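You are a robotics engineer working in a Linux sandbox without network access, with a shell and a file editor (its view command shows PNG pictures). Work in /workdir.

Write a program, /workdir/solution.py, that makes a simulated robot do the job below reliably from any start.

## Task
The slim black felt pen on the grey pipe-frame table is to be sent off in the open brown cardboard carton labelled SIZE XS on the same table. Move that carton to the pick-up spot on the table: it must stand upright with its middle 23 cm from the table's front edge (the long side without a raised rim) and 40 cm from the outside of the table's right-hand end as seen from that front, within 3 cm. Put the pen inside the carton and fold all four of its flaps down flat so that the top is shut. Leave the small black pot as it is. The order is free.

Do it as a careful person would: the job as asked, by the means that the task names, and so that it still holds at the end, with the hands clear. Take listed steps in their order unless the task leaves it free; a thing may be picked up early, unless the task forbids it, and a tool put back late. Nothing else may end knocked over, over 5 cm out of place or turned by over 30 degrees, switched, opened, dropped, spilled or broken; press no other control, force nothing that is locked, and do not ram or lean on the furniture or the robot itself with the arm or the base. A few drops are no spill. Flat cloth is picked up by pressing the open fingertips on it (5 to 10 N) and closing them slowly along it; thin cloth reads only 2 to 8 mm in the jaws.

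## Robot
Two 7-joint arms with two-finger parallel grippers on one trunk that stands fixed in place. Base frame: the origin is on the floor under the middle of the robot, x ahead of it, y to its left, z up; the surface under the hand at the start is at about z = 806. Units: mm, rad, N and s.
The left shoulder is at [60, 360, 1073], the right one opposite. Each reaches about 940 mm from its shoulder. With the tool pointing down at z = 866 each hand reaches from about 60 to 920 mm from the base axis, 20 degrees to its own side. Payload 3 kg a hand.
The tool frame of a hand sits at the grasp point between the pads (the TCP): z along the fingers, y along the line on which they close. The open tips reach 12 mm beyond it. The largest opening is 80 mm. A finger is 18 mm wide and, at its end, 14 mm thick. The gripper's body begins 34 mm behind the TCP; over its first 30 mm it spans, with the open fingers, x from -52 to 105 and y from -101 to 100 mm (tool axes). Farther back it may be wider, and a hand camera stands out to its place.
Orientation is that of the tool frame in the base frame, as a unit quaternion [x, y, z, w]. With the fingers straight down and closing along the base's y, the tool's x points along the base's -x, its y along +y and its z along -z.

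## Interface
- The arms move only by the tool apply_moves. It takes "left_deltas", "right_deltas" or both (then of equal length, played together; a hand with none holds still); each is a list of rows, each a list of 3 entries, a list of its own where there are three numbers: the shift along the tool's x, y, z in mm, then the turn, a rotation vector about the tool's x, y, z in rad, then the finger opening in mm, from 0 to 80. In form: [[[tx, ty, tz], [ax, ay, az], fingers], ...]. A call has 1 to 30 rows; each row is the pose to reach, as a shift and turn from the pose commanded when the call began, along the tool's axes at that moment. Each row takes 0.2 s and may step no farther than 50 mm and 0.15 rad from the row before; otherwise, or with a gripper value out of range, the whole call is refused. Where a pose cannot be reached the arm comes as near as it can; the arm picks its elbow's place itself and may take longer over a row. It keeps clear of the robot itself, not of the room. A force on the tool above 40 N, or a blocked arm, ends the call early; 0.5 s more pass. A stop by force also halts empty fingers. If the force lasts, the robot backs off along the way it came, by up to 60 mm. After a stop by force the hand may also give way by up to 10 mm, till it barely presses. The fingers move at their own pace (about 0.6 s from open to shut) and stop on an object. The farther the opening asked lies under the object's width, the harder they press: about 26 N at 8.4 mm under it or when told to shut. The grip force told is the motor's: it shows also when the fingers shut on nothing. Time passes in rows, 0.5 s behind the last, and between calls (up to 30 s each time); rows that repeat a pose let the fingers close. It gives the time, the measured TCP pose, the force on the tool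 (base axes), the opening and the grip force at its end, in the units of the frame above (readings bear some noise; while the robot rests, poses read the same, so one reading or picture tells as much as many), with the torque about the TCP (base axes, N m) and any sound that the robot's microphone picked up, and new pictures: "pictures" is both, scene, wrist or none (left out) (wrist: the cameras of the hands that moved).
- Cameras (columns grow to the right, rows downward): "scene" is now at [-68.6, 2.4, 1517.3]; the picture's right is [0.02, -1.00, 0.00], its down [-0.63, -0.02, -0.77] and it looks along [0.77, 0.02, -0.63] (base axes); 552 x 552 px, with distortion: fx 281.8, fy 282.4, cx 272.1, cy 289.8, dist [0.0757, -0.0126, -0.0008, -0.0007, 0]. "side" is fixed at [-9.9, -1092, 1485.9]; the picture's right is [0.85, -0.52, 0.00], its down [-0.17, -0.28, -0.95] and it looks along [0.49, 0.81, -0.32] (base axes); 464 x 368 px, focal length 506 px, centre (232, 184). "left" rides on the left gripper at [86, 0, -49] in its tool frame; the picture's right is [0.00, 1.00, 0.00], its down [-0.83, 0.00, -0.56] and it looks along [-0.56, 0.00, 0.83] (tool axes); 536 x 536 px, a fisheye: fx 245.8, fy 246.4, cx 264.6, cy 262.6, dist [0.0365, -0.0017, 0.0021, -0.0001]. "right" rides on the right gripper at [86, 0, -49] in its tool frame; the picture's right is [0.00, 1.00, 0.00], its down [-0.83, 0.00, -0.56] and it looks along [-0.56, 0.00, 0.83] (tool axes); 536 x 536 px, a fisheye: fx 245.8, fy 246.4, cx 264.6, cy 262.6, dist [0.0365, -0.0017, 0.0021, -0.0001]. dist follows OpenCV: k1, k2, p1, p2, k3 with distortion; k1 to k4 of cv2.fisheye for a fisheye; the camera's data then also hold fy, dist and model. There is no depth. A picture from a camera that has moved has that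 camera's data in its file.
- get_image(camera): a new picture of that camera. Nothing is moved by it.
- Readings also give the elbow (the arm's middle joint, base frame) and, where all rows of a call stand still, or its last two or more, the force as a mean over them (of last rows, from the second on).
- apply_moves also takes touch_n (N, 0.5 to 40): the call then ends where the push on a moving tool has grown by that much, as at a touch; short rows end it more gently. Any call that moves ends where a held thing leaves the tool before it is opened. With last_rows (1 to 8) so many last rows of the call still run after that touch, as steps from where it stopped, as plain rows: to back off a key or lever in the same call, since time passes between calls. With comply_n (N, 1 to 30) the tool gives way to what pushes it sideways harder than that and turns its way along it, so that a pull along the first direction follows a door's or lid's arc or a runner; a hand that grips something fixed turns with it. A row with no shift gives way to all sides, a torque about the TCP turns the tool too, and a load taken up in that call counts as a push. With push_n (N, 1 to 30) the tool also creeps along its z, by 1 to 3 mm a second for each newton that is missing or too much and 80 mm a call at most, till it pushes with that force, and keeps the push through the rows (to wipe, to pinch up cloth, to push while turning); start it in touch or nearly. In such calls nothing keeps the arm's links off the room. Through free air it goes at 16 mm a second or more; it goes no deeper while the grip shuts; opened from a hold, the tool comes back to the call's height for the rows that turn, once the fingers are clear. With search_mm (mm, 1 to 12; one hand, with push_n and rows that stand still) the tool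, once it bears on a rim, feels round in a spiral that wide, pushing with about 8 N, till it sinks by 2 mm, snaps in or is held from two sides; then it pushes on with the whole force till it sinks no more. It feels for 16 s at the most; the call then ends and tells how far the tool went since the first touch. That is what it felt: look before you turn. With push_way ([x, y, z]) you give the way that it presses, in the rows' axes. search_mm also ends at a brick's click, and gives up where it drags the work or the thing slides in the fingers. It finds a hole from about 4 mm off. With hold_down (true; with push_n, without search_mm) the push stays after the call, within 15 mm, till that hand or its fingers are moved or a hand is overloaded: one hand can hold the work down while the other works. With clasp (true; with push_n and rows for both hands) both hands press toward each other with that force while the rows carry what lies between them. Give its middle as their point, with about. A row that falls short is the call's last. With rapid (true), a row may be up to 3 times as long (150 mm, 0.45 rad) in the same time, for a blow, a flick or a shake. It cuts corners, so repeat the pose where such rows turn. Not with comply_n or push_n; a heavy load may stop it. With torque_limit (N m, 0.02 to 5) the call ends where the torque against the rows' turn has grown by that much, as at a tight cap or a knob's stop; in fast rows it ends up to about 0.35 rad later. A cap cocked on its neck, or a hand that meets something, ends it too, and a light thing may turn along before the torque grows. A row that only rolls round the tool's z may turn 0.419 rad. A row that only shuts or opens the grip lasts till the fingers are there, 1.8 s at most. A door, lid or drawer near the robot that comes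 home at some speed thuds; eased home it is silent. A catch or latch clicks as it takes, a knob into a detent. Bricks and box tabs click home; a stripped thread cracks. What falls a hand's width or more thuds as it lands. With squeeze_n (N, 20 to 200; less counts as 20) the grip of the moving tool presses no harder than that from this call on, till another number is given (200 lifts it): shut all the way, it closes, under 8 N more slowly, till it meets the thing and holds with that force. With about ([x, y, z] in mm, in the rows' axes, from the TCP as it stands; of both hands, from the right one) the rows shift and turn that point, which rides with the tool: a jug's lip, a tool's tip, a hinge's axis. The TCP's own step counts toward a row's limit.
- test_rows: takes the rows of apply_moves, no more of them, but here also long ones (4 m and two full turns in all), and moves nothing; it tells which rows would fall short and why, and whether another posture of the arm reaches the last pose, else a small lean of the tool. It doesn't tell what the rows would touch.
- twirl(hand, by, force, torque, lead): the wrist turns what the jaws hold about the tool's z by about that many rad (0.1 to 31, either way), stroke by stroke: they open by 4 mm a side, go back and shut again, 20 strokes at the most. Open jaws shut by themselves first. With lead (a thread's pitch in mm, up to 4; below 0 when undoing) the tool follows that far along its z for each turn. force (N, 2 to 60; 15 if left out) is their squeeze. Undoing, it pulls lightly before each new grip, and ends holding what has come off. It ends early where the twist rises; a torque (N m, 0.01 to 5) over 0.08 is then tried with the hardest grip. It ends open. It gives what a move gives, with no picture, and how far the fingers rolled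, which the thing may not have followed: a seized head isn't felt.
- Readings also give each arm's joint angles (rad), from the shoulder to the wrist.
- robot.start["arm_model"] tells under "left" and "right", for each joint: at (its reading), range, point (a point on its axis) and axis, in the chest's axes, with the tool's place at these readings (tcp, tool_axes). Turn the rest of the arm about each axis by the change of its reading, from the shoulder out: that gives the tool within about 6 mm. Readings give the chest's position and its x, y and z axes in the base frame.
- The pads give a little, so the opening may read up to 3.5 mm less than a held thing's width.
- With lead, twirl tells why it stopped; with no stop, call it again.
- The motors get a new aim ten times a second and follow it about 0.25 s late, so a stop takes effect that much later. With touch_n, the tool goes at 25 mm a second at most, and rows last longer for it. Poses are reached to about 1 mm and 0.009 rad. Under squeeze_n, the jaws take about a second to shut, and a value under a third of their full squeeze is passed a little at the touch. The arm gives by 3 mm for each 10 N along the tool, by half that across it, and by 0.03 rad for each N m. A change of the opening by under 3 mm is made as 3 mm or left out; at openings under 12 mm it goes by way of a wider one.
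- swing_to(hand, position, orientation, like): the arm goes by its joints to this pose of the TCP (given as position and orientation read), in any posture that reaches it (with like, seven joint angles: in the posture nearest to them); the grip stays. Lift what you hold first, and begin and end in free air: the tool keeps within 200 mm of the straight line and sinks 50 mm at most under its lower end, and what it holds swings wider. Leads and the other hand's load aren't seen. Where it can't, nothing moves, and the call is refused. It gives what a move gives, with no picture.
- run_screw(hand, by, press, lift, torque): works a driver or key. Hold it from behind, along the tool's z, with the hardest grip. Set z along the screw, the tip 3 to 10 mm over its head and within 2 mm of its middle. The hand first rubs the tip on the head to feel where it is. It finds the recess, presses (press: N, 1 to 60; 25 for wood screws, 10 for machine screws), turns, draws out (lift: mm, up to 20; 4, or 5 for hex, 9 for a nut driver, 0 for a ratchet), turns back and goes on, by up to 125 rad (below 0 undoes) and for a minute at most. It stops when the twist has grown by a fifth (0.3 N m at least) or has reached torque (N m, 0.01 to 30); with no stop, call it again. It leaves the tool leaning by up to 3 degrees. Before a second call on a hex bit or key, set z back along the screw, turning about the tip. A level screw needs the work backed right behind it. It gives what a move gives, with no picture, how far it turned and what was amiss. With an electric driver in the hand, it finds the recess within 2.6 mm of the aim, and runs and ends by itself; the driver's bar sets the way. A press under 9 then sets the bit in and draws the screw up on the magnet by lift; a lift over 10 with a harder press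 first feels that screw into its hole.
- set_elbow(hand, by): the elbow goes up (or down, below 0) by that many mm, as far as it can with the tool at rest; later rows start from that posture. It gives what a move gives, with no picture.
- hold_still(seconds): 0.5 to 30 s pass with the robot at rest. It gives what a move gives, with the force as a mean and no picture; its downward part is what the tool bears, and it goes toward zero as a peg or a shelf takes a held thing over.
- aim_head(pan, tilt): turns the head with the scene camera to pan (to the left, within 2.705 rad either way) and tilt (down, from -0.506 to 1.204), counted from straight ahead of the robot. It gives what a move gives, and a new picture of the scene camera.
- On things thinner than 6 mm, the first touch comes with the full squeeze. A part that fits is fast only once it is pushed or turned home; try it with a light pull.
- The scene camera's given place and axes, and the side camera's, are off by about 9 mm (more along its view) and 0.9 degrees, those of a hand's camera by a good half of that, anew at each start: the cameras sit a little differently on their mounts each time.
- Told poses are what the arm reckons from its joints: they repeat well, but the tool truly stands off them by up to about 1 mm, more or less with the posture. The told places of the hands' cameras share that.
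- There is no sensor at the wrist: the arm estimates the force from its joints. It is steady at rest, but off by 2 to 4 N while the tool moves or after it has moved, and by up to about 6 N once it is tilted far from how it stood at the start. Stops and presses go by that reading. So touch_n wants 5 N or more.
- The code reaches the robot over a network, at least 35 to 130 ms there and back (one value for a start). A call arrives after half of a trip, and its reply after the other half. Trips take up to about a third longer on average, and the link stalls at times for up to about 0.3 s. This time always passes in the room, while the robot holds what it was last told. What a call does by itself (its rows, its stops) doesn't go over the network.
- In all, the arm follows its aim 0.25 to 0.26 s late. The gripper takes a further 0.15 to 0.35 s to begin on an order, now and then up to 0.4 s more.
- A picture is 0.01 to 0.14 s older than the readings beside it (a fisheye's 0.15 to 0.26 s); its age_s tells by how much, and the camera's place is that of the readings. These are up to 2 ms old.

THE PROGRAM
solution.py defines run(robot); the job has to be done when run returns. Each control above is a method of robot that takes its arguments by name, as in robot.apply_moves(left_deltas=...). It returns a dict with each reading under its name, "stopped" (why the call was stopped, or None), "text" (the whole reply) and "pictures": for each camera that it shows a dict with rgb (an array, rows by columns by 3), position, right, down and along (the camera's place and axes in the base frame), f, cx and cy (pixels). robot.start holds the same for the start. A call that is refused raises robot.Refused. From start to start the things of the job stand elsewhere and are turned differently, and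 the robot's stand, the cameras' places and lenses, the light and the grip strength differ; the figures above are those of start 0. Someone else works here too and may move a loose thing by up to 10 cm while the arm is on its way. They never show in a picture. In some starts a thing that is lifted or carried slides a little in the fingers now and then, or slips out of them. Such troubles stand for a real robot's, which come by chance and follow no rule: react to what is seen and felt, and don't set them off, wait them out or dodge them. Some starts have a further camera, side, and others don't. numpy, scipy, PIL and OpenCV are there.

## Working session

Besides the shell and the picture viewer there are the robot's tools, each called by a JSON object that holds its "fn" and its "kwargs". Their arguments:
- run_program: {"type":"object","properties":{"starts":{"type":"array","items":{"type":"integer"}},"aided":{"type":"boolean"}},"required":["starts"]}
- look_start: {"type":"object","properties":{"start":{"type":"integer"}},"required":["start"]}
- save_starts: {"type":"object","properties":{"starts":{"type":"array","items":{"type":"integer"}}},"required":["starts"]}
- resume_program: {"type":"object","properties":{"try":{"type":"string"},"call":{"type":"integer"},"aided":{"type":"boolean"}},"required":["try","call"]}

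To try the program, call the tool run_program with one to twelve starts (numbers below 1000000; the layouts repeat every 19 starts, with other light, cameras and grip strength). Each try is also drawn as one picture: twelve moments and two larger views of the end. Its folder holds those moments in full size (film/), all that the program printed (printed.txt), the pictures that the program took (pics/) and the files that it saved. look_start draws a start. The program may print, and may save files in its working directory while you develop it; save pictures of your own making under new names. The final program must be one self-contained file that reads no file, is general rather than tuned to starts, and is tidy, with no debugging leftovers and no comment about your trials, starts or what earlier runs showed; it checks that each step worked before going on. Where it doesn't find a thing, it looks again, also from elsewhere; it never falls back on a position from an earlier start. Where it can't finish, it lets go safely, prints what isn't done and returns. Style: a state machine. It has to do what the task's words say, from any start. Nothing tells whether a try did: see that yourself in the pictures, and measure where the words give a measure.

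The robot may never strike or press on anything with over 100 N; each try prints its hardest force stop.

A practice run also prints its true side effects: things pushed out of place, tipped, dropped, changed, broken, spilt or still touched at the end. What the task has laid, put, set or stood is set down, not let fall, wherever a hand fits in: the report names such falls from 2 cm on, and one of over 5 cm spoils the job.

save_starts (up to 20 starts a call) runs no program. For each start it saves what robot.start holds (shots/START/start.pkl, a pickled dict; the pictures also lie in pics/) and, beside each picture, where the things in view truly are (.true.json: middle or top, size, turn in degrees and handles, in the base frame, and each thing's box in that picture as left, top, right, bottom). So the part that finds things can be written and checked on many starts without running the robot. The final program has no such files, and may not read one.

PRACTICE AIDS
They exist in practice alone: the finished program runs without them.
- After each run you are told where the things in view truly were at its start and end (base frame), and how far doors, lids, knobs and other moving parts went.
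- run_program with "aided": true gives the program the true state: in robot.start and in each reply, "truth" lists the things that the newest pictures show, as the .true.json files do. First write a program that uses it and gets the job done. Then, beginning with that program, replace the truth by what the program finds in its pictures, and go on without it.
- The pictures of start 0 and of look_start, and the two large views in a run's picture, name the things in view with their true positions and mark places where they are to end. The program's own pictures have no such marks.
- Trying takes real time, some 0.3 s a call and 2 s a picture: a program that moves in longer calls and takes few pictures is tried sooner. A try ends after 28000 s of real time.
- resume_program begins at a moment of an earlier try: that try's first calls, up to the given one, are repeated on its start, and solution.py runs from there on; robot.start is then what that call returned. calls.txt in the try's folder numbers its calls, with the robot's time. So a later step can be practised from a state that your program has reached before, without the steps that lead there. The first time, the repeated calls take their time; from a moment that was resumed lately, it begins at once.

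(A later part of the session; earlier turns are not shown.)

```bash
cd /workdir; ls; ls runs | tail -30; cat runs/020_start62/log.txt | head -150
```

```text
a.txt
b.txt
build.sh
cal.pkl
cam.py
data.pkl
edit.py
exp
kin.py
mk_data.py
mk_pen.py
pen.pkl
pics
reach.py
runs
sheet.py
shots
solution.py
src
src_v13
src_v20
start0
summ.py
t_cal.py
t_cal2.py
t_dbg.py
t_first.py
t_floor.py
t_in.py
t_looks.py
t_one.py
t_pen.py
t_plan.py
t_prof.py
t_replay.py
t_see.py
t_seq.py
v
013_start56
013_start57
014_start1
014_start11
014_start2
014_start4
014_start6
014_start8
015_start1
016_start1
016_start13
016_start2
016_start8
016_start9
017_start1
018_start1
019_start1
019_start6
020_start58
020_start59
020_start60
020_start61
020_start62
020_start63
020_start64
020_start65
020_start66
020_start67
020_start68
020_start69
   t=2.2 True  left [ 479.6  330.1 1290.3] err [-0.4  0.1  0.3] F [-0.5, -1.7, 0.2] w 79.9 q [ 0.4 -0.4 -0.3  1.9 -0.1  1.6  0.2] right [ 479.8 -330.5 1290.2] err [-0.2 -0.5  0.2] F [0.3, -1.2, 1.4] w 79.9 q [ 0.1 -0.4  0.   1.9 -0.   1.6  0.1]
   look Carton(pose=array([ 552.3, -244.2,   -0.4]), angles=array([198.6, 196.8, 115.8, 114.7])) [0.71, 0.81] [ 351.3 -508.8    0.1]
survey -> choose
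choose -> move_carton
   t=10.3 True  left [ 552.9 -109.2 1164.6] err [-0.3  0.  -0.4] F [-1.6, -2.4, 2.8] w 79.9 q [ 0.5  0.3  0.3  1.4  0.   1.3 -0.8] right [ 551.4 -378.7 1165.2] err [-0.   0.5  0.2] F [0.6, -0.7, 0.1] w 79.9 q [ 0.3 -0.2 -0.3  2.1  0.1  1.3 -1.7]
   look Carton(pose=array([ 556.7, -235.9,    0.1]), angles=array([197.8, 197.4, 117.4, 114. ])) [0.51, 0.76] [ 352.5 -501.2    0.1]
   t=19.4 True  left [ 556.3 -115.6 1067.5] err [-0.3  0.3  0.5] F [-0.5, -2.6, 2.6] w 79.9 q [ 0.5  0.4  0.3  1.6  0.   1.  -0.8] right [ 557.8 -356.6 1067.2] err [ 1.  -0.7  0.2] F [0.8, -1.0, 1.1] w 79.9 q [ 0.3 -0.1 -0.3  2.2  0.1  1.  -1.7]
   moved False
   t=22.7 True  left [ 556.7 -116.1 1003.2] err [ 0.1 -0.2 -0.8] F [0.8, -1.4, 0.7] w 79.9 q [ 0.5  0.4  0.3  1.7 -0.   0.9 -0.8] right [ 556.8 -355.4 1003.7] err [ 0.   0.5 -0.3] F [-0.2, -1.2, 1.1] w 79.9 q [ 0.3 -0.1 -0.3  2.3  0.2  0.9 -1.7]
   moved False
   t=29.5 True  left [ 580.3   11.7 1003.9] err [-0.1  0.1 -0.1] F [-0.2, -1.3, 0.6] w 79.9 q [ 0.3  0.3  0.3  1.9  0.1  0.9 -1.1] right [ 579.4 -228.4 1003.8] err [-1.4 -0.  -0.2] F [0.4, -1.3, 0.0] w 79.9 q [ 0.4  0.  -0.2  2.2  0.2  0.9 -1.5]
   t=31.3 True  left [ 580.3   27.1 1165.4] err [-0.1  0.5  0.4] F [0.4, -0.6, 1.3] w 79.9 q [ 0.3  0.1  0.3  1.7  0.1  1.2 -1.1] right [ 581.1 -244.6 1165.1] err [ 0.2 -1.2  0.1] F [0.3, -0.3, -0.3] w 79.9 q [ 0.4 -0.1 -0.2  2.   0.2  1.3 -1.4]
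move_carton -> survey
   t=34.8 True  left [ 480.2  330.6 1290.3] err [0.2 0.6 0.3] F [0.8, -2.1, 2.2] w 79.9 q [-0.1 -0.4  0.1  1.9  0.   1.6  0. ] right [ 479.4 -330.7 1289.5] err [-0.6 -0.7 -0.5] F [-0.6, -0.2, 0.5] w 79.9 q [ 0.2 -0.4 -0.1  1.9 -0.   1.6  0.1]
   look Carton(pose=array([ 577.7, -110. ,   -0.2]), angles=array([197.8, 196.9, 115.3, 115.1])) [0.74, 0.78] [ 351.7 -501.2    0. ]
survey -> choose
   pen Pen(centre=array([422.8, 531.6, 812.5]), yaw=np.float64(-139.97174203287895))
choose -> reach_pen
   t=41.9 True  left [ 409.7  504.  1164.5] err [ 0.7 -0.4 -0.5] F [-0.8, -1.4, 2.1] w 79.9 q [ 0.3 -0.8 -0.5  2.5 -0.5  1.2 -2.4]
   t=44.3 True  left [407.5 504.6 951.6] err [-1.5  0.2  0.1] F [-1.6, -1.6, 1.9] w 79.9 q [ 0.3 -0.5 -0.8  2.9 -0.8  0.6 -2.3]
   pen Pen(centre=array([366.9, 549.8, 812.5]), yaw=np.float64(88.8398672155653))
reach_pen -> survey
   t=47.0 True  left [ 408.   504.  1164.8] err [ 0.5 -0.6 -0.2] F [-1.4, -0.9, 0.4] w 79.9 q [ 0.3 -0.8 -0.5  2.5 -0.5  1.2 -2.4]
   t=51.8 True  left [ 481.5  330.3 1290.2] err [1.5 0.3 0.2] F [-1.6, -1.2, 0.3] w 79.9 q [-0.1 -0.4  0.1  1.9  0.   1.6  0. ] right [ 479.9 -330.3 1289.7] err [-0.1 -0.3 -0.3] F [-0.7, -1.0, 1.0] w 79.9 q [ 0.2 -0.4 -0.1  1.9 -0.   1.6  0.1]
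   look Carton(pose=array([ 577.8, -110.5,   -0.2]), angles=array([198.1, 197.1, 115. , 115.1])) [0.7, 0.77] [ 351.3 -501.4    0. ]
survey -> choose
   pen Pen(centre=array([423.5, 532. , 812.5]), yaw=np.float64(-139.9705388603772))
choose -> reach_pen
   t=58.4 True  left [ 411.3  504.9 1163.6] err [ 1.5  0.1 -1.4] F [-1.3, -0.9, 1.5] w 79.9 q [ 0.3 -0.8 -0.5  2.5 -0.5  1.2 -2.4]
   t=60.8 True  left [409.1 503.9 952.3] err [-0.7 -0.9  0.8] F [-2.0, -1.5, 1.6] w 79.9 q [ 0.2 -0.5 -0.7  2.9 -0.8  0.6 -2.3]
   pen Pen(centre=array([367. , 549.2, 812.5]), yaw=np.float64(88.80643553316))
reach_pen -> survey
   t=63.5 True  left [ 409.5  503.4 1164.6] err [ 0.4 -0.5 -0.4] F [-2.6, -0.5, 0.8] w 79.9 q [ 0.3 -0.8 -0.5  2.5 -0.5  1.2 -2.4]
   t=68.3 True  left [ 481.4  330.5 1289.1] err [ 1.4  0.5 -0.9] F [-1.1, -0.6, -0.5] w 79.9 q [-0.1 -0.4  0.1  1.9  0.   1.6  0. ] right [ 480.  -329.6 1289.7] err [ 0.   0.4 -0.3] F [0.3, -0.4, 0.7] w 79.9 q [ 0.2 -0.4 -0.1  1.9 -0.   1.6  0.1]
   look Carton(pose=array([ 577.6, -110.7,   -0.2]), angles=array([198.1, 197. , 114.9, 114.8])) [0.71, 0.78] [ 351.  -501.5    0. ]
survey -> choose
   pen Pen(centre=array([422.8, 531.4, 812.5]), yaw=np.float64(-139.97866947954614))
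choose -> reach_pen
   t=74.9 True  left [ 410.3  504.4 1165.7] err [1.2 0.2 0.7] F [-1.4, -1.5, 0.0] w 79.9 q [ 0.3 -0.8 -0.5  2.5 -0.5  1.2 -2.4]
   t=77.3 True  left [407.5 505.  951.2] err [-1.6  0.8 -0.3] F [0.4, -0.8, 0.3] w 79.9 q [ 0.2 -0.5 -0.7  2.9 -0.8  0.6 -2.3]
   pen Pen(centre=array([367. , 548.8, 812.5]), yaw=np.float64(88.66014427667727))
reach_pen -> survey
   t=80.0 True  left [ 408.3  504.9 1165.3] err [ 0.8 -0.1  0.3] F [-1.6, -0.8, 0.3] w 79.9 q [ 0.3 -0.8 -0.5  2.5 -0.5  1.2 -2.4]
   t=84.8 True  left [ 481.5  329.9 1288.7] err [ 1.5 -0.1 -1.3] F [-1.8, -0.3, 2.1] w 79.9 q [-0.1 -0.4  0.1  1.9  0.   1.6  0. ] right [ 480.2 -329.8 1290.2] err [0.2 0.2 0.2] F [0.2, -1.1, 0.7] w 79.9 q [ 0.2 -0.4 -0.1  1.9 -0.   1.6  0.1]
   look Carton(pose=array([ 577.6, -110.5,   -0.2]), angles=array([198. , 196.9, 115.2, 114.7])) [0.72, 0.79] [ 350.9 -501.5   -0. ]
survey -> choose
   pen Pen(centre=array([423. , 531.6, 812.5]), yaw=np.float64(-140.05538422720147))
choose -> reach_pen
   t=91.8 True  left [ 410.1  503.8 1165. ] err [ 0.9 -0.6  0. ] F [-0.9, -1.9, 2.2] w 79.9 q [ 0.3 -0.8 -0.5  2.5 -0.5  1.2 -2.4]
   t=94.2 True  left [409.1 505.7 950.6] err [-0.1  1.3 -0.9] F [-1.0, -1.8, 0.8] w 79.9 q [ 0.2 -0.5 -0.7  2.9 -0.8  0.5 -2.3]
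   pen Pen(centre=array([366.9, 546.1, 812.5]), yaw=np.float64(88.88979397041473))
reach_pen -> survey
   t=96.9 True  left [ 410.1  505.4 1166.1] err [ 1.  -0.3  1.1] F [-0.2, -1.8, 0.4] w 79.9 q [ 0.3 -0.8 -0.5  2.5 -0.5  1.2 -2.4]
   t=101.7 True  left [ 480.9  330.7 1288.8] err [ 0.9  0.7 -1.2] F [-0.7, 0.4, -0.3] w 79.9 q [-0.1 -0.4  0.1  1.9  0.   1.6  0. ] right [ 480.1 -330.1 1290.3] err [ 0.1 -0.1  0.3] F [0.2, -0.9, 1.3] w 79.9 q [ 0.2 -0.4 -0.1  1.9 -0.   1.6  0.1]
   look Carton(pose=array([ 577.6, -110.5,   -0.2]), angles=array([198. , 196.9, 115.1, 115. ])) [0.74, 0.77] [ 350.9 -501.7   -0. ]
survey -> choose
   pen Pen(centre=array([422.9, 531.6, 812.5]), yaw=np.float64(-139.92553862760343))
choose -> reach_pen
   t=108.9 True  left [ 410.   503.1 1165. ] err [ 0.8 -1.2  0. ] F [-1.0, -2.8, 1.7] w 79.9 q [ 0.3 -0.8 -0.5  2.5 -0.5  1.2 -2.4]
   t=111.3 True  left [408.9 504.7 951.3] err [-0.3  0.4 -0.2] F [-1.8, -1.4, 1.4] w 79.9 q [ 0.2 -0.5 -0.7  2.9 -0.7  0.6 -2.3]
   pen Pen(centre=array([366.8, 547.8, 812.5]), yaw=np.float64(88.88953048392996))
reach_pen -> survey
   t=114.1 True  left [ 407.5  503.6 1166. ] err [-1.4 -1.1  1. ] F [-2.1, -3.0, 0.5] w 79.9 q [ 0.3 -0.8 -0.5  2.5 -0.5  1.2 -2.4]
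   t=118.9 True  left [ 480.4  330.1 1289.4] err [ 0.4  0.1 -0.6] F [-1.8, -1.3, 1.0] w 79.9 q [-0.1 -0.4  0.1  1.9  0.   1.6  0. ] right [ 479.8 -330.2 1290.3] err [-0.2 -0.2  0.3] F [-0.2, -0.8, -0.4] w 79.9 q [ 0.2 -0.4 -0.1  1.9 -0.   1.6  0.1]
   look Carton(pose=array([ 577.9, -110.3,   -0.2]), angles=array([198.2, 196.9, 115.2, 115. ])) [0.74, 0.77] [ 350.8 -501.6    0. ]
survey -> choose
   pen Pen(centre=array([422.6, 531.8, 812.5]), yaw=np.float64(-140.04047734500395))
choose -> reach_pen
   t=126.1 True  left [ 409.9  504.3 1164.5] err [ 1.  -0.3 -0.5] F [0.3, -1.9, 1.3] w 79.9 q [ 0.3 -0.8 -0.5  2.5 -0.5  1.2 -2.4]
   t=128.6 True  left [408.1 504.9 951.1] err [-0.8  0.3 -0.4] F [-0.9, -0.5, 1.2] w 79.9 q [ 0.2 -0.5 -0.7  2.9 -0.8  0.5 -2.3]
   pen Pen(centre=array([366.7, 549.2, 812.5]), yaw=np.float64(88.73427026395957))
reach_pen -> survey
   t=131.3 True  left [ 409.4  505.  1165.6] err [1.3 0.1 0.6] F [-1.7, -2.2, 1.1] w 79.9 q [ 0.3 -0.8 -0.5  2.5 -0.5  1.2 -2.4]
   t=136.3 True  left [ 479.5  330.6 1289.4] err [-0.5  0.6 -0.6] F [-0.2, -1.9, 1.1] w 79.9 q [-0.1 -0.4  0.1  1.9  0.   1.6  0. ] right [ 479.5 -329.9 1289.5] err [-0.5  0.1 -0.5] F [-1.2, -0.9, -0.6] w 79.9 q [ 0.2 -0.4 -0.1  1.9 -0.   1.6  0.1]
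   look Carton(pose=array([ 577.9, -110.4,   -0.2]), angles=array([198. , 196.9, 115.4, 115. ])) [0.73, 0.77] [ 350.9 -501.7    0. ]
survey -> choose
   pen Pen(centre=array([423. , 531.8, 812.5]), yaw=np.float64(-139.9554211684022))
choose -> reach_pen
   t=143.6 True  left [ 409.1  503.5 1164.7] err [-0.2 -1.1 -0.3] F [-1.0, -2.3, 2.4] w 79.9 q [ 0.3 -0.8 -0.5  2.5 -0.5  1.2 -2.4]
   t=146.1 True  left [408.7 504.2 951.1] err [-0.6 -0.4 -0.4] F [-2.6, -1.8, 1.8] w 79.9 q [ 0.2 -0.5 -0.7  2.9 -0.7  0.6 -2.3]
   pen Pen(centre=array([366.5, 545.8, 812.5]), yaw=np.float64(88.95180517790315))
reach_pen -> survey
   t=148.8 True  left [ 409.1  503.2 1165.5] err [ 0.4 -1.   0.5] F [-0.2, -1.5, 0.0] w 79.9 q [ 0.3 -0.8 -0.5  2.5 -0.5  1.2 -2.4]
   t=153.7 True  left [ 480.4  329.6 1289.2] err [ 0.4 -0.4 -0.8] F [-0.3, -0.3, 0.9] w 79.9 q [-0.1 -0.4  0.1  1.9  0.   1.6  0. ] right [ 479.9 -329.6 1290. ] err [-0.1  0.4  0. ] F [1.3, -1.0, 0.3] w 79.9 q [ 0.2 -0.4 -0.1  1.9 -0.   1.6  0.1]
   look Carton(pose=array([ 577.7, -110.6,   -0.2]), angles=array([197.9, 196.9, 115.1, 114.9])) [0.71, 0.79] [ 350.8 -501.8    0. ]
survey -> choose
   pen Pen(centre=array([422.7, 531.3, 812.5]), yaw=np.float64(-140.04097999477875))
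choose -> reach_pen
   t=161.1 True  left [ 409.1  504.5 1165.2] err [0.2 0.4 0.2] F [0.1, -2.2, 2.2] w 79.9 q [ 0.3 -0.8 -0.5  2.5 -0.5  1.2 -2.4]
   t=163.5 True  left [408.4 504.3 951.8] err [-0.5  0.2  0.3] F [-0.2, -0.8, 1.4] w 79.9 q [ 0.2 -0.5 -0.7  2.9 -0.7  0.6 -2.3]
   pen Pen(centre=array([366.9, 549.7, 812.5]), yaw=np.float64(88.58088889226576))
reach_pen -> survey
   t=166.3 True  left [ 408.1  504.1 1165.1] err [-0.3 -0.2  0.1] F [1.3, -1.6, 0.0] w 79.9 q [ 0.3 -0.8 -0.5  2.5 -0.5  1.2 -2.4]
   t=171.1 True  left [ 479.7  330.1 1289.9] err [-0.3  0.1 -0.1] F [-0.8, -0.7, 2.1] w 79.9 q [-0.1 -0.4  0.1  1.9  0.   1.6  0. ] right [ 480.3 -329.7 1290.4] err [0.3 0.3 0.4] F [1.0, -0.3, -0.5] w 79.9 q [ 0.2 -0.4 -0.1  1.9 -0.   1.6  0.1]
   look Carton(pose=array([ 577.9, -110.4,   -0.2]), angles=array([198. , 196.8, 115.3, 115. ])) [0.75, 0.77] [ 350.7 -501.9    0. ]
survey -> choose
   pen Pen(centre=array([422.1, 531.3, 812.5]), yaw=np.float64(-140.02106033978305))
choose -> reach_pen
   t=178.7 True  left [ 409.   503.7 1164. ] err [ 0.7 -0.5 -1. ] F [-0.6, -1.5, -1.0] w 79.9 q [ 0.3 -0.8 -0.5  2.5 -0.5  1.2 -2.4]
   t=181.1 True  left [407.8 504.3 952.4] err [-0.5  0.1  0.9] F [-1.8, -1.9, 1.7] w 79.9 q [ 0.2 -0.5 -0.7  2.9 -0.8  0.6 -2.3]
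   pen Pen(centre=array([366.7, 550.7, 812.5]), yaw=np.float64(88.49802217786286))
reach_pen -> survey
   t=184.1 True  left [ 407.7  505.3 1164.6] err [-0.1  1.  -0.4] F [-0.9, -0.6, 0.5] w 79.9 q [ 0.3 -0.8 -0.5  2.5 -0.5  1.2 -2.4]
   t=188.9 True  left [ 479.2  329.9 1290.8] err [-0.8 -0.1  0.8] F [-0.7, -1.1, 1.6] w 79.9 q [-0.1 -0.4  0.1  1.9  0.   1.6  0. ] right [ 479.8 -329.6 1290.2] err [-0.2  0.4  0.2] F [-0.2, -0.7, 0.8] w 79.9 q [ 0.2 -0.4 -0.1  1.9 -0.   1.6  0.1]
   look Carton(pose=array([ 577.6, -110.6,   -0.2]), angles=array([197.9, 196.9, 114.8, 115. ])) [0.74, 0.77] [ 350.6 -501.9    0. ]
survey -> choose
   pen Pen(centre=array([422.9, 531.7, 812.5]), yaw=np.float64(-139.97435216984996))
choose -> reach_pen
   t=196.2 True  left [ 410.7  503.9 1163.8] err [ 1.6 -0.7 -1.2] F [-0.5, -1.8, 0.9] w 79.9 q [ 0.3 -0.8 -0.5  2.5 -0.5  1.2 -2.4]
   t=198.6 True  left [408.3 504.8 952. ] err [-0.8  0.2  0.5] F [-1.3, -1.4, 1.0] w 79.9 q [ 0.2 -0.5 -0.7  2.9 -0.7  0.5 -2.3]
   pen Pen(centre=array([366.7, 548.8, 812.5]), yaw=np.float64(88.55615441308132))
reach_pen -> survey
   t=201.3 True  left [ 408.3  504.5 1165.8] err [ 0.  -0.3  0.8] F [-0.5, -1.6, 1.0] w 79.9 q [ 0.3 -0.8 -0.5  2.5 -0.5  1.2 -2.4]
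   t=206.2 True  left [ 481.1  330.  1288.4] err [ 1.1  0.  -1.6] F [-1.0, -0.5, 0.6] w 79.9 q [-0.1 -0.4  0.1  1.9  0.1  1.6  0. ] right [ 479.9 -330.2 1289.9] err [-0.1 -0.2 -0.1] F [0.8, -1.3, 0.0] w 79.9 q [ 0.2 -0.4 -0.1  1.9 -0.   1.6  0.1]
   look Carton(pose=array([ 577.5, -110.2,   -0.2]), angles=array([198.1, 196.8, 115.6, 114.9])) [0.73, 0.79] [ 350.7 -501.7    0. ]
survey -> choose
   pen Pen(centre=array([422.5, 532.1, 812.5]), yaw=np.float64(-139.91971442018536))
choose -> reach_pen
   t=213.6 True  left [ 408.9  506.  1166.3] err [0.1 1.1 1.3] F [-1.0, -2.2, -0.5] w 79.9 q [ 0.3 -0.8 -0.5  2.5 -0.5  1.2 -2.4]
   t=216.0 True  left [408.4 504.5 951.3] err [-0.4 -0.4 -0.2] F [0.4, -1.3, 2.9] w 79.9 q [ 0.2 -0.5 -0.7  2.9 -0.7  0.6 -2.3]
   pen Pen(centre=array([366.5, 549.6, 812.5]), yaw=np.float64(88.66322597771386))
reach_pen -> survey
   t=218.8 True  left [ 408.9  504.4 1165.7] err [ 0.5 -0.1  0.7] F [-0.5, -1.4, -0.5] w 79.9 q [ 0.3 -0.8 -0.5  2.5 -0.5  1.2 -2.4]
   t=223.7 True  left [ 480.4  331.3 1289.5] err [ 0.4  1.3 -0.5] F [-0.4, -1.9, 0.9] w 79.9 q [-0.1 -0.4  0.1  1.9  0.   1.6  0. ] right [ 480.3 -330.  1289.9] err [ 0.3  0.  -0.1] F [-1.0, -1.8, 0.4] w 79.9 q [ 0.2 -0.4 -0.1  1.9 -0.   1.6  0.1]
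   look Carton(pose=array([ 577.8, -110.3,   -0.2]), angles=array([197.9, 196.9, 115.4, 114.9])) [0.73, 0.79] [ 350.9 -501.6    0. ]
survey -> choose
   pen Pen(centre=array([421.9, 531.5, 812.5]), yaw=np.float64(-139.99560876673527))
choose -> reach_pen
   t=230.9 True  left [ 409.   504.3 1166. ] err [0.8 0.  1. ] F [-1.3, -0.5, 2.4] w 79.9 q [ 0.3 -0.8 -0.5  2.5 -0.5  1.2 -2.4]
   t=233.3 True  left [408.8 505.  951.6] err [0.6 0.7 0.1] F [-1.6, 0.3, -0.1] w 79.9 q [ 0.2 -0.5 -0.7  2.9 -0.7  0.5 -2.3]
   pen Pen(centre=array([366.7, 548.2, 812.5]), yaw=np.float64(88.60163378520448))
reach_pen -> survey
   t=236.1 True  left [ 407.8  505.5 1164.7] err [-1.   0.5 -0.3] F [-0.6, -1.9, -0.8] w 79.9 q [ 0.2 -0.8 -0.5  2.5 -0.5  1.2 -2.4]
   t=240.9 True  left [ 480.8  329.2 1289.9] err [ 0.8 -0.8 -0.1] F [-0.1, -1.6, 0.4] w 79.9 q [-0.1 -0.4  0.1  1.9  0.1  1.6  0. ] right [ 480.3 -330.2 1289.9] err [ 0.3 -0.2 -0.1] F [1.7, -1.1, 0.9] w 79.9 q [ 0.2 -0.4 -0.1  1.9 -0.   1.6  0.1]
   look Carton(pose=array([ 577.7, -110.7,   -0.1]), angles=array([197.9, 196.9, 114.2, 114.9])) [0.74, 0.77] [ 350.5 -502.     0. ]
survey -> choose
   pen Pen(centre=array([422.5, 531.3, 812.5]), yaw=np.float64(-140.02488822038728))
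choose -> reach_pen
   t=244.1 True  left [ 479.4  330.2 1289.8] err [-0.6  0.2 -0.2] F [0.0, -1.8, 0.3] w 79.9 q [-0.1 -0.4  0.1  1.9  0.1  1.6  0. ] right [ 479.7 -329.9 1290. ] err [-0.3  0.1  0. ] F [0.9, -1.6, 0.5] w 79.9 q [ 0.2 -0.4 -0.1  1.9 -0.   1.6  0.1]
give_up -> None
```

```bash
cd /workdir; cat src/e_job.py
```

```text
# ---------------------------------------------------------------- the job

class Job:
    """A state machine: each state is a method that returns the next one.

    Every action ends in `survey`, which looks at the result; `choose` then picks what is still
    to be done, so a step that did not work, or that somebody undid, is simply done again.
    """
    TRIES = {"survey": 60, "choose": 70, "look_around": 9, "move_carton": 8, "make_room": 3}
    LOOKOUTS = np.array([[590.0, 180.0, 1230.0], [430.0, 500.0, 1200.0], [660.0, 330.0, 1200.0]])

    def __init__(self, robot):
        self.robot, self.arms, self.sight = robot, Arms(robot), Sight()
        self.visits = collections.Counter()
        self.views = []
        self.carton = self.pen = self.pot = self.grasp = None
        self.pen_hand = "left"
        self.laid = self.packed = False
        self.shut = set()

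    def run(self):
        state = self.survey
        while state:
            self.visits[state.__name__] += 1
            if self.visits[state.__name__] > self.TRIES.get(state.__name__, 12):
                state = self.give_up
            try:
                state = state()
            except self.robot.Refused as refusal:
                state = None if state == self.give_up else self.retry(f"a call was refused: {refusal}")
        self.report()

    # ------------------------------------------------------------ helpers

    def retry(self, trouble):
        print(f"Looking again, as {trouble}.")
        return self.survey

    def take(self, cameras):
        return [self.sight.view(camera, self.robot.get_image(camera=camera)["pictures"][camera])
                for camera in cameras]

    def look(self):
        """Find the carton with all cameras. False if it does not show."""
        self.views = self.take(CAMERAS)
        carton = self.sight.find(self.views, self.shut)
        self.carton = carton or self.carton
        return carton is not None

    def carton_stayed(self):
        return not has_moved(*self.take(["scene"]), self.carton)

    def spot(self):
        table = self.sight.table
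        return np.array([*to_base(table, PICK_UP_SPOT)[:2], table[2]])

    def off_spot(self):
        return np.linalg.norm((self.carton.pose - self.spot())[:2])

    def plan(self, carton):
        return plan_grasp(self.pen, obstacles(self.sight.table, carton, self.pot), self.arms.pose(self.pen_hand).axes)

    def sweep(self, fold, start, end):
        """Swing a flap from one angle down to another."""
        hand, pose = fold.hand, self.carton.pose
        ready = fold.hook(pose, start, away=18, back=45)
        arc = [fold.hook(pose, angle) for angle in np.linspace(start, end, int((start - end) / 7) + 2)]
        return (self.arms.move(**{hand: [ready.at_height(max(ready.place[2], OVER_FLAPS)), ready]})
                and self.carton_stayed()
                and self.arms.move(step=15, **{hand: [fold.hook(pose, start, away=18)] + arc}))

    def set_pen_down(self, pose):
        """Lower the pen onto the level surface that `pose` would hold it on, and let go once it rests."""
        hand, arms = self.pen_hand, self.arms
        arms.move(step=20, touch=12, **{hand: [pose.raised(20)]})
        for touch in (6, 12):
            if not arms.holds_pen(hand) or arms.pose(hand).place[2] > pose.place[2] + 70:
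                return False
            arms.feel_down(hand, pose.place[2] - 6, touch)
            if arms.pose(hand).place[2] < pose.place[2] + 6:
                arms.grip(hand, OPEN / 2, rise=1)
                return True
        return False

    # ------------------------------------------------------------ states: looking and choosing

    def survey(self):
        self.arms.park()
        if not self.look():
            return self.look_around
        self.shut &= {flap.name for flap, angle in zip(FLAPS, self.carton.angles) if angle < 20}
        if not self.packed:
            pot = find_pot(self.views, self.sight.table, self.carton)
            self.pot = self.pot if pot is None else pot
        return self.choose

    def look_around(self):
        print("Looking from elsewhere.")
        self.arms.withdraw(self.LOOKOUTS[(self.visits["look_around"] - 1) % len(self.LOOKOUTS)])
        self.arms.reading = self.robot.aim_head(pan=0.0, tilt=0.75)
        return self.choose if self.look() else self.look_around

    def choose(self):
        if not self.shut and self.off_spot() > 12:
            return self.move_carton
        if self.arms.holds_pen(self.pen_hand):
            return self.carry_pen
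        if not self.packed:
            self.pen = find_pen(self.views, self.sight.table, self.carton)
            if self.pen is None:
                return self.look_around
            if not self.carton.covers(self.pen.centre):
                return self.reach_pen
            if not self.laid:
                print("The pen has fallen into the carton.")
            self.packed = True
        if len(self.shut) < len(FLAPS):
            return self.fold_flap
        return self.move_carton if self.off_spot() > 16 else None

    # ------------------------------------------------------------ states: the carton

    def move_carton(self):
        """Slide the carton between both hands: from inside while it is open, else from outside.

        If one hand cannot reach it, the other one first draws it toward that hand's side.
        """
        free, firm = (195.0, 169.5) if self.shut else (120.0, 144.5)
        hands, wall, goal = list(SIDE), None, self.spot()
        for hand, side in SIDE.items():
            ahead, aside = at_end_wall(hand, self.carton.pose, firm, 0).place[:2] * [1, side] - SHOULDER
            if np.hypot(ahead, aside) > CLASP_REACH and not self.shut:
                lacking = abs(aside) - np.sqrt(max(CLASP_REACH ** 2 - ahead ** 2, 0))
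                hands, wall = [other for other in SIDE if other != hand], side
                goal = self.carton.pose + [0, side * (lacking + 25), 0]

        def move(stages, **how):
            return self.arms.move(**how, **{hand: [at_end_wall(hand, *stage, wall) for stage in stages]
                                            for hand in hands})

        self.arms.opening.update(dict.fromkeys(hands, OPEN))
        if not move([(self.carton.pose, max(free, 135), OVER_FLAPS - TABLE_Z)]):
            return self.retry("the hands did not get over the carton")
        before = self.carton.pose
        if self.look() and np.abs(self.carton.pose - before).max() > 15:
            return self.retry("the carton is not where it was")
        for height in (CARTON_HEIGHT + 45, CLASP_HEIGHT):
            if not move([(self.carton.pose, free, height)], step=10, touch=10):
                return self.retry("the hands met something at the carton")
            if not self.carton_stayed():
                return self.retry("the carton is not where it was")
        start = self.carton.pose
        take_hold = [(start, spread, CLASP_HEIGHT) for spread in np.linspace(free, firm, 5)[1:]]
        slide = [(start + (goal - start) * (1 - np.cos(phase)) / 2, firm, CLASP_HEIGHT)
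                 for phase in np.linspace(0, np.pi, 23)[1:]]
        let_go = [(goal, spread, CLASP_HEIGHT) for spread in np.linspace(firm, free, 4)]
        if not move(take_hold + slide + let_go):
            return self.retry("the carton did not slide freely")
        move([(goal, max(free, 135), OVER_FLAPS - TABLE_Z)], step=30)
        return self.survey

    def fold_flap(self):
        fold, angle = next((fold, angle) for fold, angle in zip(FOLDS, self.carton.angles)
                           if fold.flap.name not in self.shut)
        hand, arms, flat = fold.hand, self.arms, fold.press(self.carton.pose)
        if angle > 30:
            if not self.sweep(fold, angle, 25):
                return self.retry(f"the hand did not get the {fold.flap.name} flap over")
            way = [replace(arms.pose(hand).raised(15), opening=0.0)]
        else:
            way = [flat.at_height(OVER_FLAPS)]
        if not arms.move(step=15, **{hand: way + [flat.raised(65), flat.raised(9)]}):
            return self.retry(f"the hand did not get down to the {fold.flap.name} flap")
        touched = arms.feel_down(hand, flat.place[2] - 8)
        if touched is None or touched > flat.place[2] + 5:
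            return self.retry(f"the {fold.flap.name} flap was not felt to lie flat")
        self.shut.add(fold.flap.name)
        return self.survey

    # ------------------------------------------------------------ states: the pen

    def reach_pen(self):
        """Come down over the pen, looking at it again on the way."""
        self.pen_hand = hand = "left" if to_frame(self.carton.pose, self.pen.centre)[1] > 0 else "right"
        self.grasp = self.plan(self.carton)
        if self.grasp is None:
            return self.make_room
        self.arms.move(**{hand: [self.grasp.at_height(OVER_FLAPS)]})
        for rise, touch in ((130, None), (45, 10)):
            if not self.arms.move(step=25, touch=touch, **{hand: [self.grasp.raised(rise)]}):
                return self.retry("the hand did not get over the pen")
            pen = find_pen(self.take([hand]), self.sight.table, self.carton)
            if pen is None or pen.differs(self.pen, 20, 12):
                return self.retry("the pen is not where it was")
            self.pen = pen
            grasp = self.plan(self.carton)
            if grasp is None or np.linalg.norm(grasp.turn_to(self.grasp)) > 0.5:
                grasp = self.grasp
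            self.grasp = grasp
        return self.pick_pen

    def make_room(self):
        """Stand the side flap up if it hangs over the way to the pen."""
        index = list(SIDE).index(self.pen_hand)
        angles = np.where(np.arange(4) == index, 95.0, self.carton.angles)
        if self.carton.angles[index] > 110 and self.plan(replace(self.carton, angles=angles)):
            self.sweep(FOLDS[index], self.carton.angles[index], 95)
            return self.survey
        return self.give_up

    def pick_pen(self):
        hand, arms = self.pen_hand, self.arms
        arms.move(step=4, touch=8, **{hand: [self.grasp.raised(30), self.grasp]})
        if arms.pose(hand).place[2] > self.grasp.place[2] + 4:
            return self.retry("the hand met something over the pen")
        arms.grip(hand, 0.0)
        if not arms.holds_pen(hand):
            arms.grip(hand, OPEN)
            return self.retry("the fingers missed the pen")
        return self.carry_pen

    def carry_pen(self):
        """Bring the pen beside the carton, low over the table, and then up to the height of its top."""
        hand, side, pose = self.pen_hand, SIDE[self.pen_hand], self.carton.pose
        here = self.arms.pose(hand)
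        beside = side * to_frame(pose, here.place)[1] > HALF_LENGTH + 80
        lifted = here.at_height(max(here.place[2], TABLE_Z + RIM_HEIGHT + 35 if beside else OVER_FLAPS))
        flap, angle = FLAPS[side < 0], self.carton.angles[int(side < 0)]
        top = max(CARTON_HEIGHT, flap.hinge_height + flap.length * flap.direction(angle)[2])
        gate = carton_pose(pose, [12, side * 400, top + 55], PEN_LEAN)
        below = gate.at_height(lifted.place[2])
        self.arms.move(step=20, **{hand: [lifted, replace(below, axes=here.axes), below, gate]})
        if not self.arms.holds_pen(hand):
            return self.retry("the pen slipped out of the fingers")
        if np.linalg.norm(self.arms.pose(hand).place - gate.place) > 12 or not self.carton_stayed():
            return self.retry("the way into the carton has changed")
        return self.place_pen

    def place_pen(self):
        hand, arms = self.pen_hand, self.arms
        rest = carton_pose(self.carton.pose, [12, 38 * SIDE[hand], CARTON_FLOOR + GRASP_HEIGHT], PEN_LEAN)
        if not arms.move(step=20, **{hand: [rest.at_height(arms.pose(hand).place[2])]}) or not self.carton_stayed():
            return self.retry("the pen did not get over the carton")
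        arms.reading = self.robot.set_elbow(hand=hand, by=100)  # keeps the forearm off the front flap
        self.laid = self.set_pen_down(rest)
        if not self.laid:
            return self.retry("the pen was not set down on the carton's floor")
        arms.move(step=25, **{hand: [rest.raised(40), replace(rest.raised(250), opening=OPEN)]})
        pen = find_pen(self.take([hand]), self.sight.table, self.carton)
        self.packed = pen is not None and bool(self.carton.covers(pen.centre))
        return self.survey

    # ------------------------------------------------------------ the end

    def give_up(self):
        """Put the pen back if it is still held, and take the hands away."""
        hand = self.pen_hand
        if self.arms.holds_pen(hand):
            self.arms.withdraw()
            back = replace(self.grasp, opening=None)
            self.arms.move(**{hand: [back.at_height(OVER_FLAPS)]})
            self.set_pen_down(back)
        self.arms.park()

    def report(self):
        missing = [] if self.packed else ["the pen is not in the carton"]
        missing += [f"the {flap.name} flap is not shut" for flap in FLAPS if flap.name not in self.shut]
        if self.carton is None:
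            missing.append("the carton was not found")
        elif self.off_spot() > 25:
            missing.append(f"the carton is {self.off_spot():.0f} mm from the pick-up spot")
        print("Not done: " + "; ".join(missing) + "." if missing else
              f"Done: the shut carton with the pen stands {self.off_spot():.0f} mm from the pick-up spot.")


def run(robot):
    Job(robot).run()
```

```bash
cd /workdir; cat src/a_head.py src/c_pen.py
```

```text
"""Pack the felt pen into the carton, stand the carton on the pick-up spot and shut it.

Units are mm and degrees, and places are in the robot's base frame unless said otherwise.
The table and the carton are found by fitting models of their edges to the pictures of the
head camera and both hand cameras; the pen is found as a dark bar on the table top.
"""
import collections
import functools
import itertools
from dataclasses import dataclass, field, replace

import cv2
import numpy as np
from scipy.ndimage import maximum_filter
from scipy.spatial.transform import Rotation

UP = np.array([0.0, 0.0, 1.0])
CAMERAS = ("scene", "left", "right")
SIDE = {"left": 1, "right": -1}

# The table. Its frame lies at the outside of its front right corner: x to the back, y to the left.
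TABLE_Z = 806.0
TABLE_LENGTH = 1148.0
RIM_FRONT, RIM_BACK, RIM_RIGHT, RIM_LEFT = 17.0, 469.0, 19.0, 1130.0
RIM_THICKNESS, RIM_HEIGHT = 12.5, 87.0
TRAY_EDGE, PIPE_EDGE = (19.5, 0.0), (3.0, -26.0)  # x and z of the two edges that show at the front
PICK_UP_SPOT = np.array([230.0, 400.0, 0.0])

# The carton. Its frame lies in the middle of its foot: x across it, y along it.
HALF_DEPTH, HALF_LENGTH, CARTON_HEIGHT = 121.0, 159.0, 216.0
CARTON_FLOOR = 6.0

PEN_LENGTH, PEN_RADIUS = 130.0, 6.5
POT_RADIUS, POT_HEIGHT = 32.0, 46.0


def turn(axis, degrees):
    return Rotation.from_euler(axis, degrees, degrees=True).as_matrix()


def unit(vectors):
    return vectors / (np.linalg.norm(vectors, axis=-1, keepdims=True) + 1e-9)


def grid(*axes):
    return np.array(list(itertools.product(*axes)), float)


def to_base(pose, points):
    """Points of a frame standing on the table at pose (x, y, yaw), or at many poses."""
    pose, points = np.asarray(pose, float), np.asarray(points, float)
    if pose.ndim > 1:
        pose = pose[:, None, :]
    cos, sin = np.cos(np.radians(pose[..., 2])), np.sin(np.radians(pose[..., 2]))
    x = pose[..., 0] + cos * points[..., 0] - sin * points[..., 1]
    y = pose[..., 1] + sin * points[..., 0] + cos * points[..., 1]
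    return np.stack([x, y, np.broadcast_to(points[..., 2] + TABLE_Z, x.shape)], -1)


def to_frame(pose, points):
    return (np.asarray(points, float) - [pose[0], pose[1], TABLE_Z]) @ turn("z", pose[2])


# ---------------------------------------------------------------- shapes of the things

@dataclass(frozen=True)
class Flap:
    """A flap in the carton's frame. Its angle is 0 when shut and 90 when upright."""
    name: str
    outward: tuple
    hinge_distance: float
    hinge_height: float
    length: float
    half_width: float
    widest_angle: float

    @property
    def hinge(self):
        return self.hinge_distance * np.array(self.outward) + self.hinge_height * UP

    @property
    def axis(self):
        return np.cross(UP, self.outward)

    def direction(self, angle):
        """From the hinge to the free edge. At angle + 90 this is the outer face's normal."""
        angle = np.radians(angle)
        return np.sin(angle) * UP - np.cos(angle) * np.array(self.outward)

    def panel(self, angle):
        side = self.half_width * self.axis
        return self.hinge - side, 2 * side, self.length * self.direction(angle)


FLAPS = (Flap("left", (0, 1, 0), 158.0, 215.0, 118.0, 115.0, 210.0),
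         Flap("right", (0, -1, 0), 158.0, 215.0, 118.0, 115.0, 210.0),
         Flap("back", (1, 0, 0), 122.0, 217.0, 119.5, 159.5, 150.0),
         Flap("front", (-1, 0, 0), 122.0, 217.0, 119.5, 159.5, 150.0))


@dataclass
class Carton:
    pose: np.ndarray
    angles: np.ndarray = field(default_factory=lambda: np.full(4, np.nan))

    def panels(self):
        """Walls and known flaps, each as a corner and two sides, in the carton's frame."""
        corners = np.array([[1, 1, 0], [1, -1, 0], [-1, -1, 0], [-1, 1, 0]]) * [HALF_DEPTH, HALF_LENGTH, 0]
        walls = [(a, b - a, CARTON_HEIGHT * UP) for a, b in zip(corners, np.roll(corners, 1, 0))]
        return walls + [flap.panel(a) for flap, a in zip(FLAPS, self.angles) if np.isfinite(a)]

    def outline(self, spacing):
        parts = [flap_outline(flap, a, spacing) for flap, a in zip(FLAPS, self.angles) if np.isfinite(a)]
        return [np.concatenate(part) for part in zip(box_outline(spacing), *parts)]

    def covers(self, points):
        return (np.abs(to_frame(self.pose, points)[..., :2]) < [HALF_DEPTH, HALF_LENGTH]).all(-1)

    def hides(self, eye, points):
        """Which of the points cannot be seen from the eye for the carton."""
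        eye = to_frame(self.pose, eye)
        rays = to_frame(self.pose, points) - eye
        hidden = np.zeros(rays.shape[:-1], bool)
        for corner, u, v in self.panels():
            normal = np.cross(u, v)
            share = (corner - eye) @ normal / (rays @ normal + 1e-9)
            hit = eye + share[..., None] * rays - corner
            inside = (np.abs(hit @ u / (u @ u) - 0.5) < 0.5) & (np.abs(hit @ v / (v @ v) - 0.5) < 0.5)
            hidden |= inside & (share > 0) & (share < 0.985)
        return hidden

    def distance(self, points):
        points = to_frame(self.pose, points)
        gaps = []
        for corner, u, v in self.panels():
            rest = points - corner
            for side in (u, v):
                rest = rest - np.clip(rest @ side / (side @ side), 0, 1)[..., None] * side
            gaps.append(np.linalg.norm(rest, axis=-1))
        return np.min(gaps, 0)


def along_edges(edges, spacing):
    """Sample points on straight edges, with the edges' directions."""
    points, directions = [], []
    for start, end in np.asarray(edges, float):
        count = max(2, round(np.linalg.norm(end - start) / spacing + 0.01))
        points.append(start + np.outer((np.arange(count) + 0.5) / count, end - start))
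        directions.append(np.tile(unit(end - start), (count, 1)))
    return np.concatenate(points), np.concatenate(directions)


@functools.lru_cache(maxsize=None)
def table_outline(spacing):
    """The edges of the rim's top, the tray's front and the front pipe. Each has its bright side on its right."""
    outer = np.array([(RIM_FRONT, RIM_LEFT, RIM_HEIGHT), (RIM_BACK, RIM_LEFT, RIM_HEIGHT),
                      (RIM_BACK, RIM_RIGHT, RIM_HEIGHT), (RIM_FRONT, RIM_RIGHT, RIM_HEIGHT)])
    inner = outer + RIM_THICKNESS * np.array([(0, -1, 0), (-1, -1, 0), (-1, 1, 0), (0, 1, 0)])
    fronts = [((x, 90, z), (x, TABLE_LENGTH - 90, z)) for x, z in (TRAY_EDGE, PIPE_EDGE)]
    return along_edges([*zip(outer, outer[1:]), *zip(inner[1:], inner), *fronts], spacing)


@functools.lru_cache(maxsize=None)
def box_outline(spacing):
    edges = []
    for corner, u, v in Carton(np.zeros(3)).panels():
        edges += [(corner, corner + u), (corner, corner + v), (corner + v, corner + u + v)]
    return along_edges(edges, spacing)


def flap_outline(flap, angle, spacing):
    corner, u, v = flap.panel(angle)
    return along_edges([(corner, corner + v), (corner + v, corner + u + v), (corner + u + v, corner + u)], spacing)


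# ---------------------------------------------------------------- the pen and the pot

@dataclass
class Pen:
    centre: np.ndarray
    yaw: float

    def differs(self, other, shift, twist):
        return (np.linalg.norm(self.centre - other.centre) > shift
                or abs((self.yaw - other.yaw + 90) % 180 - 90) > twist)


class DarkMap:
    """The table from above: where it shows, and where things darker than their surroundings lie on it.

    On the carton's floor, a black thing differs from a shadow in that it is also less brown.
    """
    CELL = 2.0

    def __init__(self, views, table, carton, height, widest, witnesses):
        inset = RIM_THICKNESS - 1.5 * (height - PEN_RADIUS)
        xs = np.arange(RIM_FRONT - 6, RIM_BACK - inset, self.CELL)
        ys = np.arange(RIM_RIGHT + inset, RIM_LEFT - inset, self.CELL)
        self.places = to_base(table, np.stack(np.meshgrid(xs, ys, [height], indexing="ij"), -1)[:, :, 0])
        inside = carton.covers(self.places)
        self.places[inside] += CARTON_FLOOR * UP
        block = np.ones((int(widest / self.CELL) | 1,) * 2, np.uint8)
        dark = seen = 0
        for view in views:
            pixels = view.project(self.places)
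            shows = view.sees(pixels) & ~carton.hides(view.eye, self.places)
            on_card, on_table = (cv2.morphologyEx(view.read(image, pixels), cv2.MORPH_BLACKHAT, block)
                                 for image in (view.brown, view.red))
            depth = np.where(inside, on_card / 1.1, on_table / 0.85)
            dark, seen = dark + np.clip(2 * depth - 0.8, 0, 1) * shows, seen + shows
        self.dark = (dark / np.maximum(seen, witnesses)).astype(np.float32)
        self.seen = (seen > 0).astype(np.float32)

    def offsets(self, reach):
        steps = np.arange(-reach, reach + 1, self.CELL)
        return np.meshgrid(steps, steps, indexing="ij")

    def match(self, shape, around):
        """At each cell, how dark the seen part of a shape is, less how dark it is around the shape."""
        def total(image, weights):
            return cv2.filter2D(image, -1, weights.astype(np.float32), borderType=cv2.BORDER_CONSTANT)
        weights = shape - 0.6 * around * shape.sum() / around.sum()
        return total(self.dark, weights) / np.maximum(total(self.seen, shape), 0.75 * shape.sum())


def find_pen(views, table, carton):
    """The pen on the table or on the carton's floor, or None."""
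    chart = DarkMap(views, table, carton, PEN_RADIUS, 40, 1)
    x, y = chart.offsets(90)
    best, pen = 0.0, None
    for yaw in np.arange(0.0, 180.0, 5.0):
        cos, sin = np.cos(np.radians(yaw)), np.sin(np.radians(yaw))
        along, strip = np.abs(x * cos + y * sin), np.abs(y * cos - x * sin) < PEN_RADIUS - 1.5
        score = chart.match(strip & (along < PEN_LENGTH / 2), strip & (np.abs(along - 83) < 7))
        if score.max() > best:
            best, pen = score.max(), Pen(chart.places.reshape(-1, 3)[score.argmax()], yaw + table[2])
    if best < 0.55:
        return None
    near = np.abs((chart.places - pen.centre) @ turn("z", pen.yaw))
    near = (near[..., 0] < PEN_LENGTH / 2 + 12) & (near[..., 1] < 2 * PEN_RADIUS)
    places, weights = chart.places[near], chart.dark[near]
    axis = np.linalg.eigh(np.cov(places[:, :2].T, aweights=weights))[1][:, 1]
    return Pen(np.average(places, 0, weights), np.degrees(np.arctan2(axis[1], axis[0])))


def find_pot(views, table, carton):
    """The middle of the pot, or None."""
    chart = DarkMap(views, table, carton, POT_HEIGHT / 2, 130, 2)
    radius = np.hypot(*chart.offsets(70))
    score = chart.match(radius < POT_RADIUS, np.abs(radius - 64) < 6) * ~carton.covers(chart.places)
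    return chart.places[score > 0.97 * score.max()].mean(0) if score.max() > 0.5 else None
```

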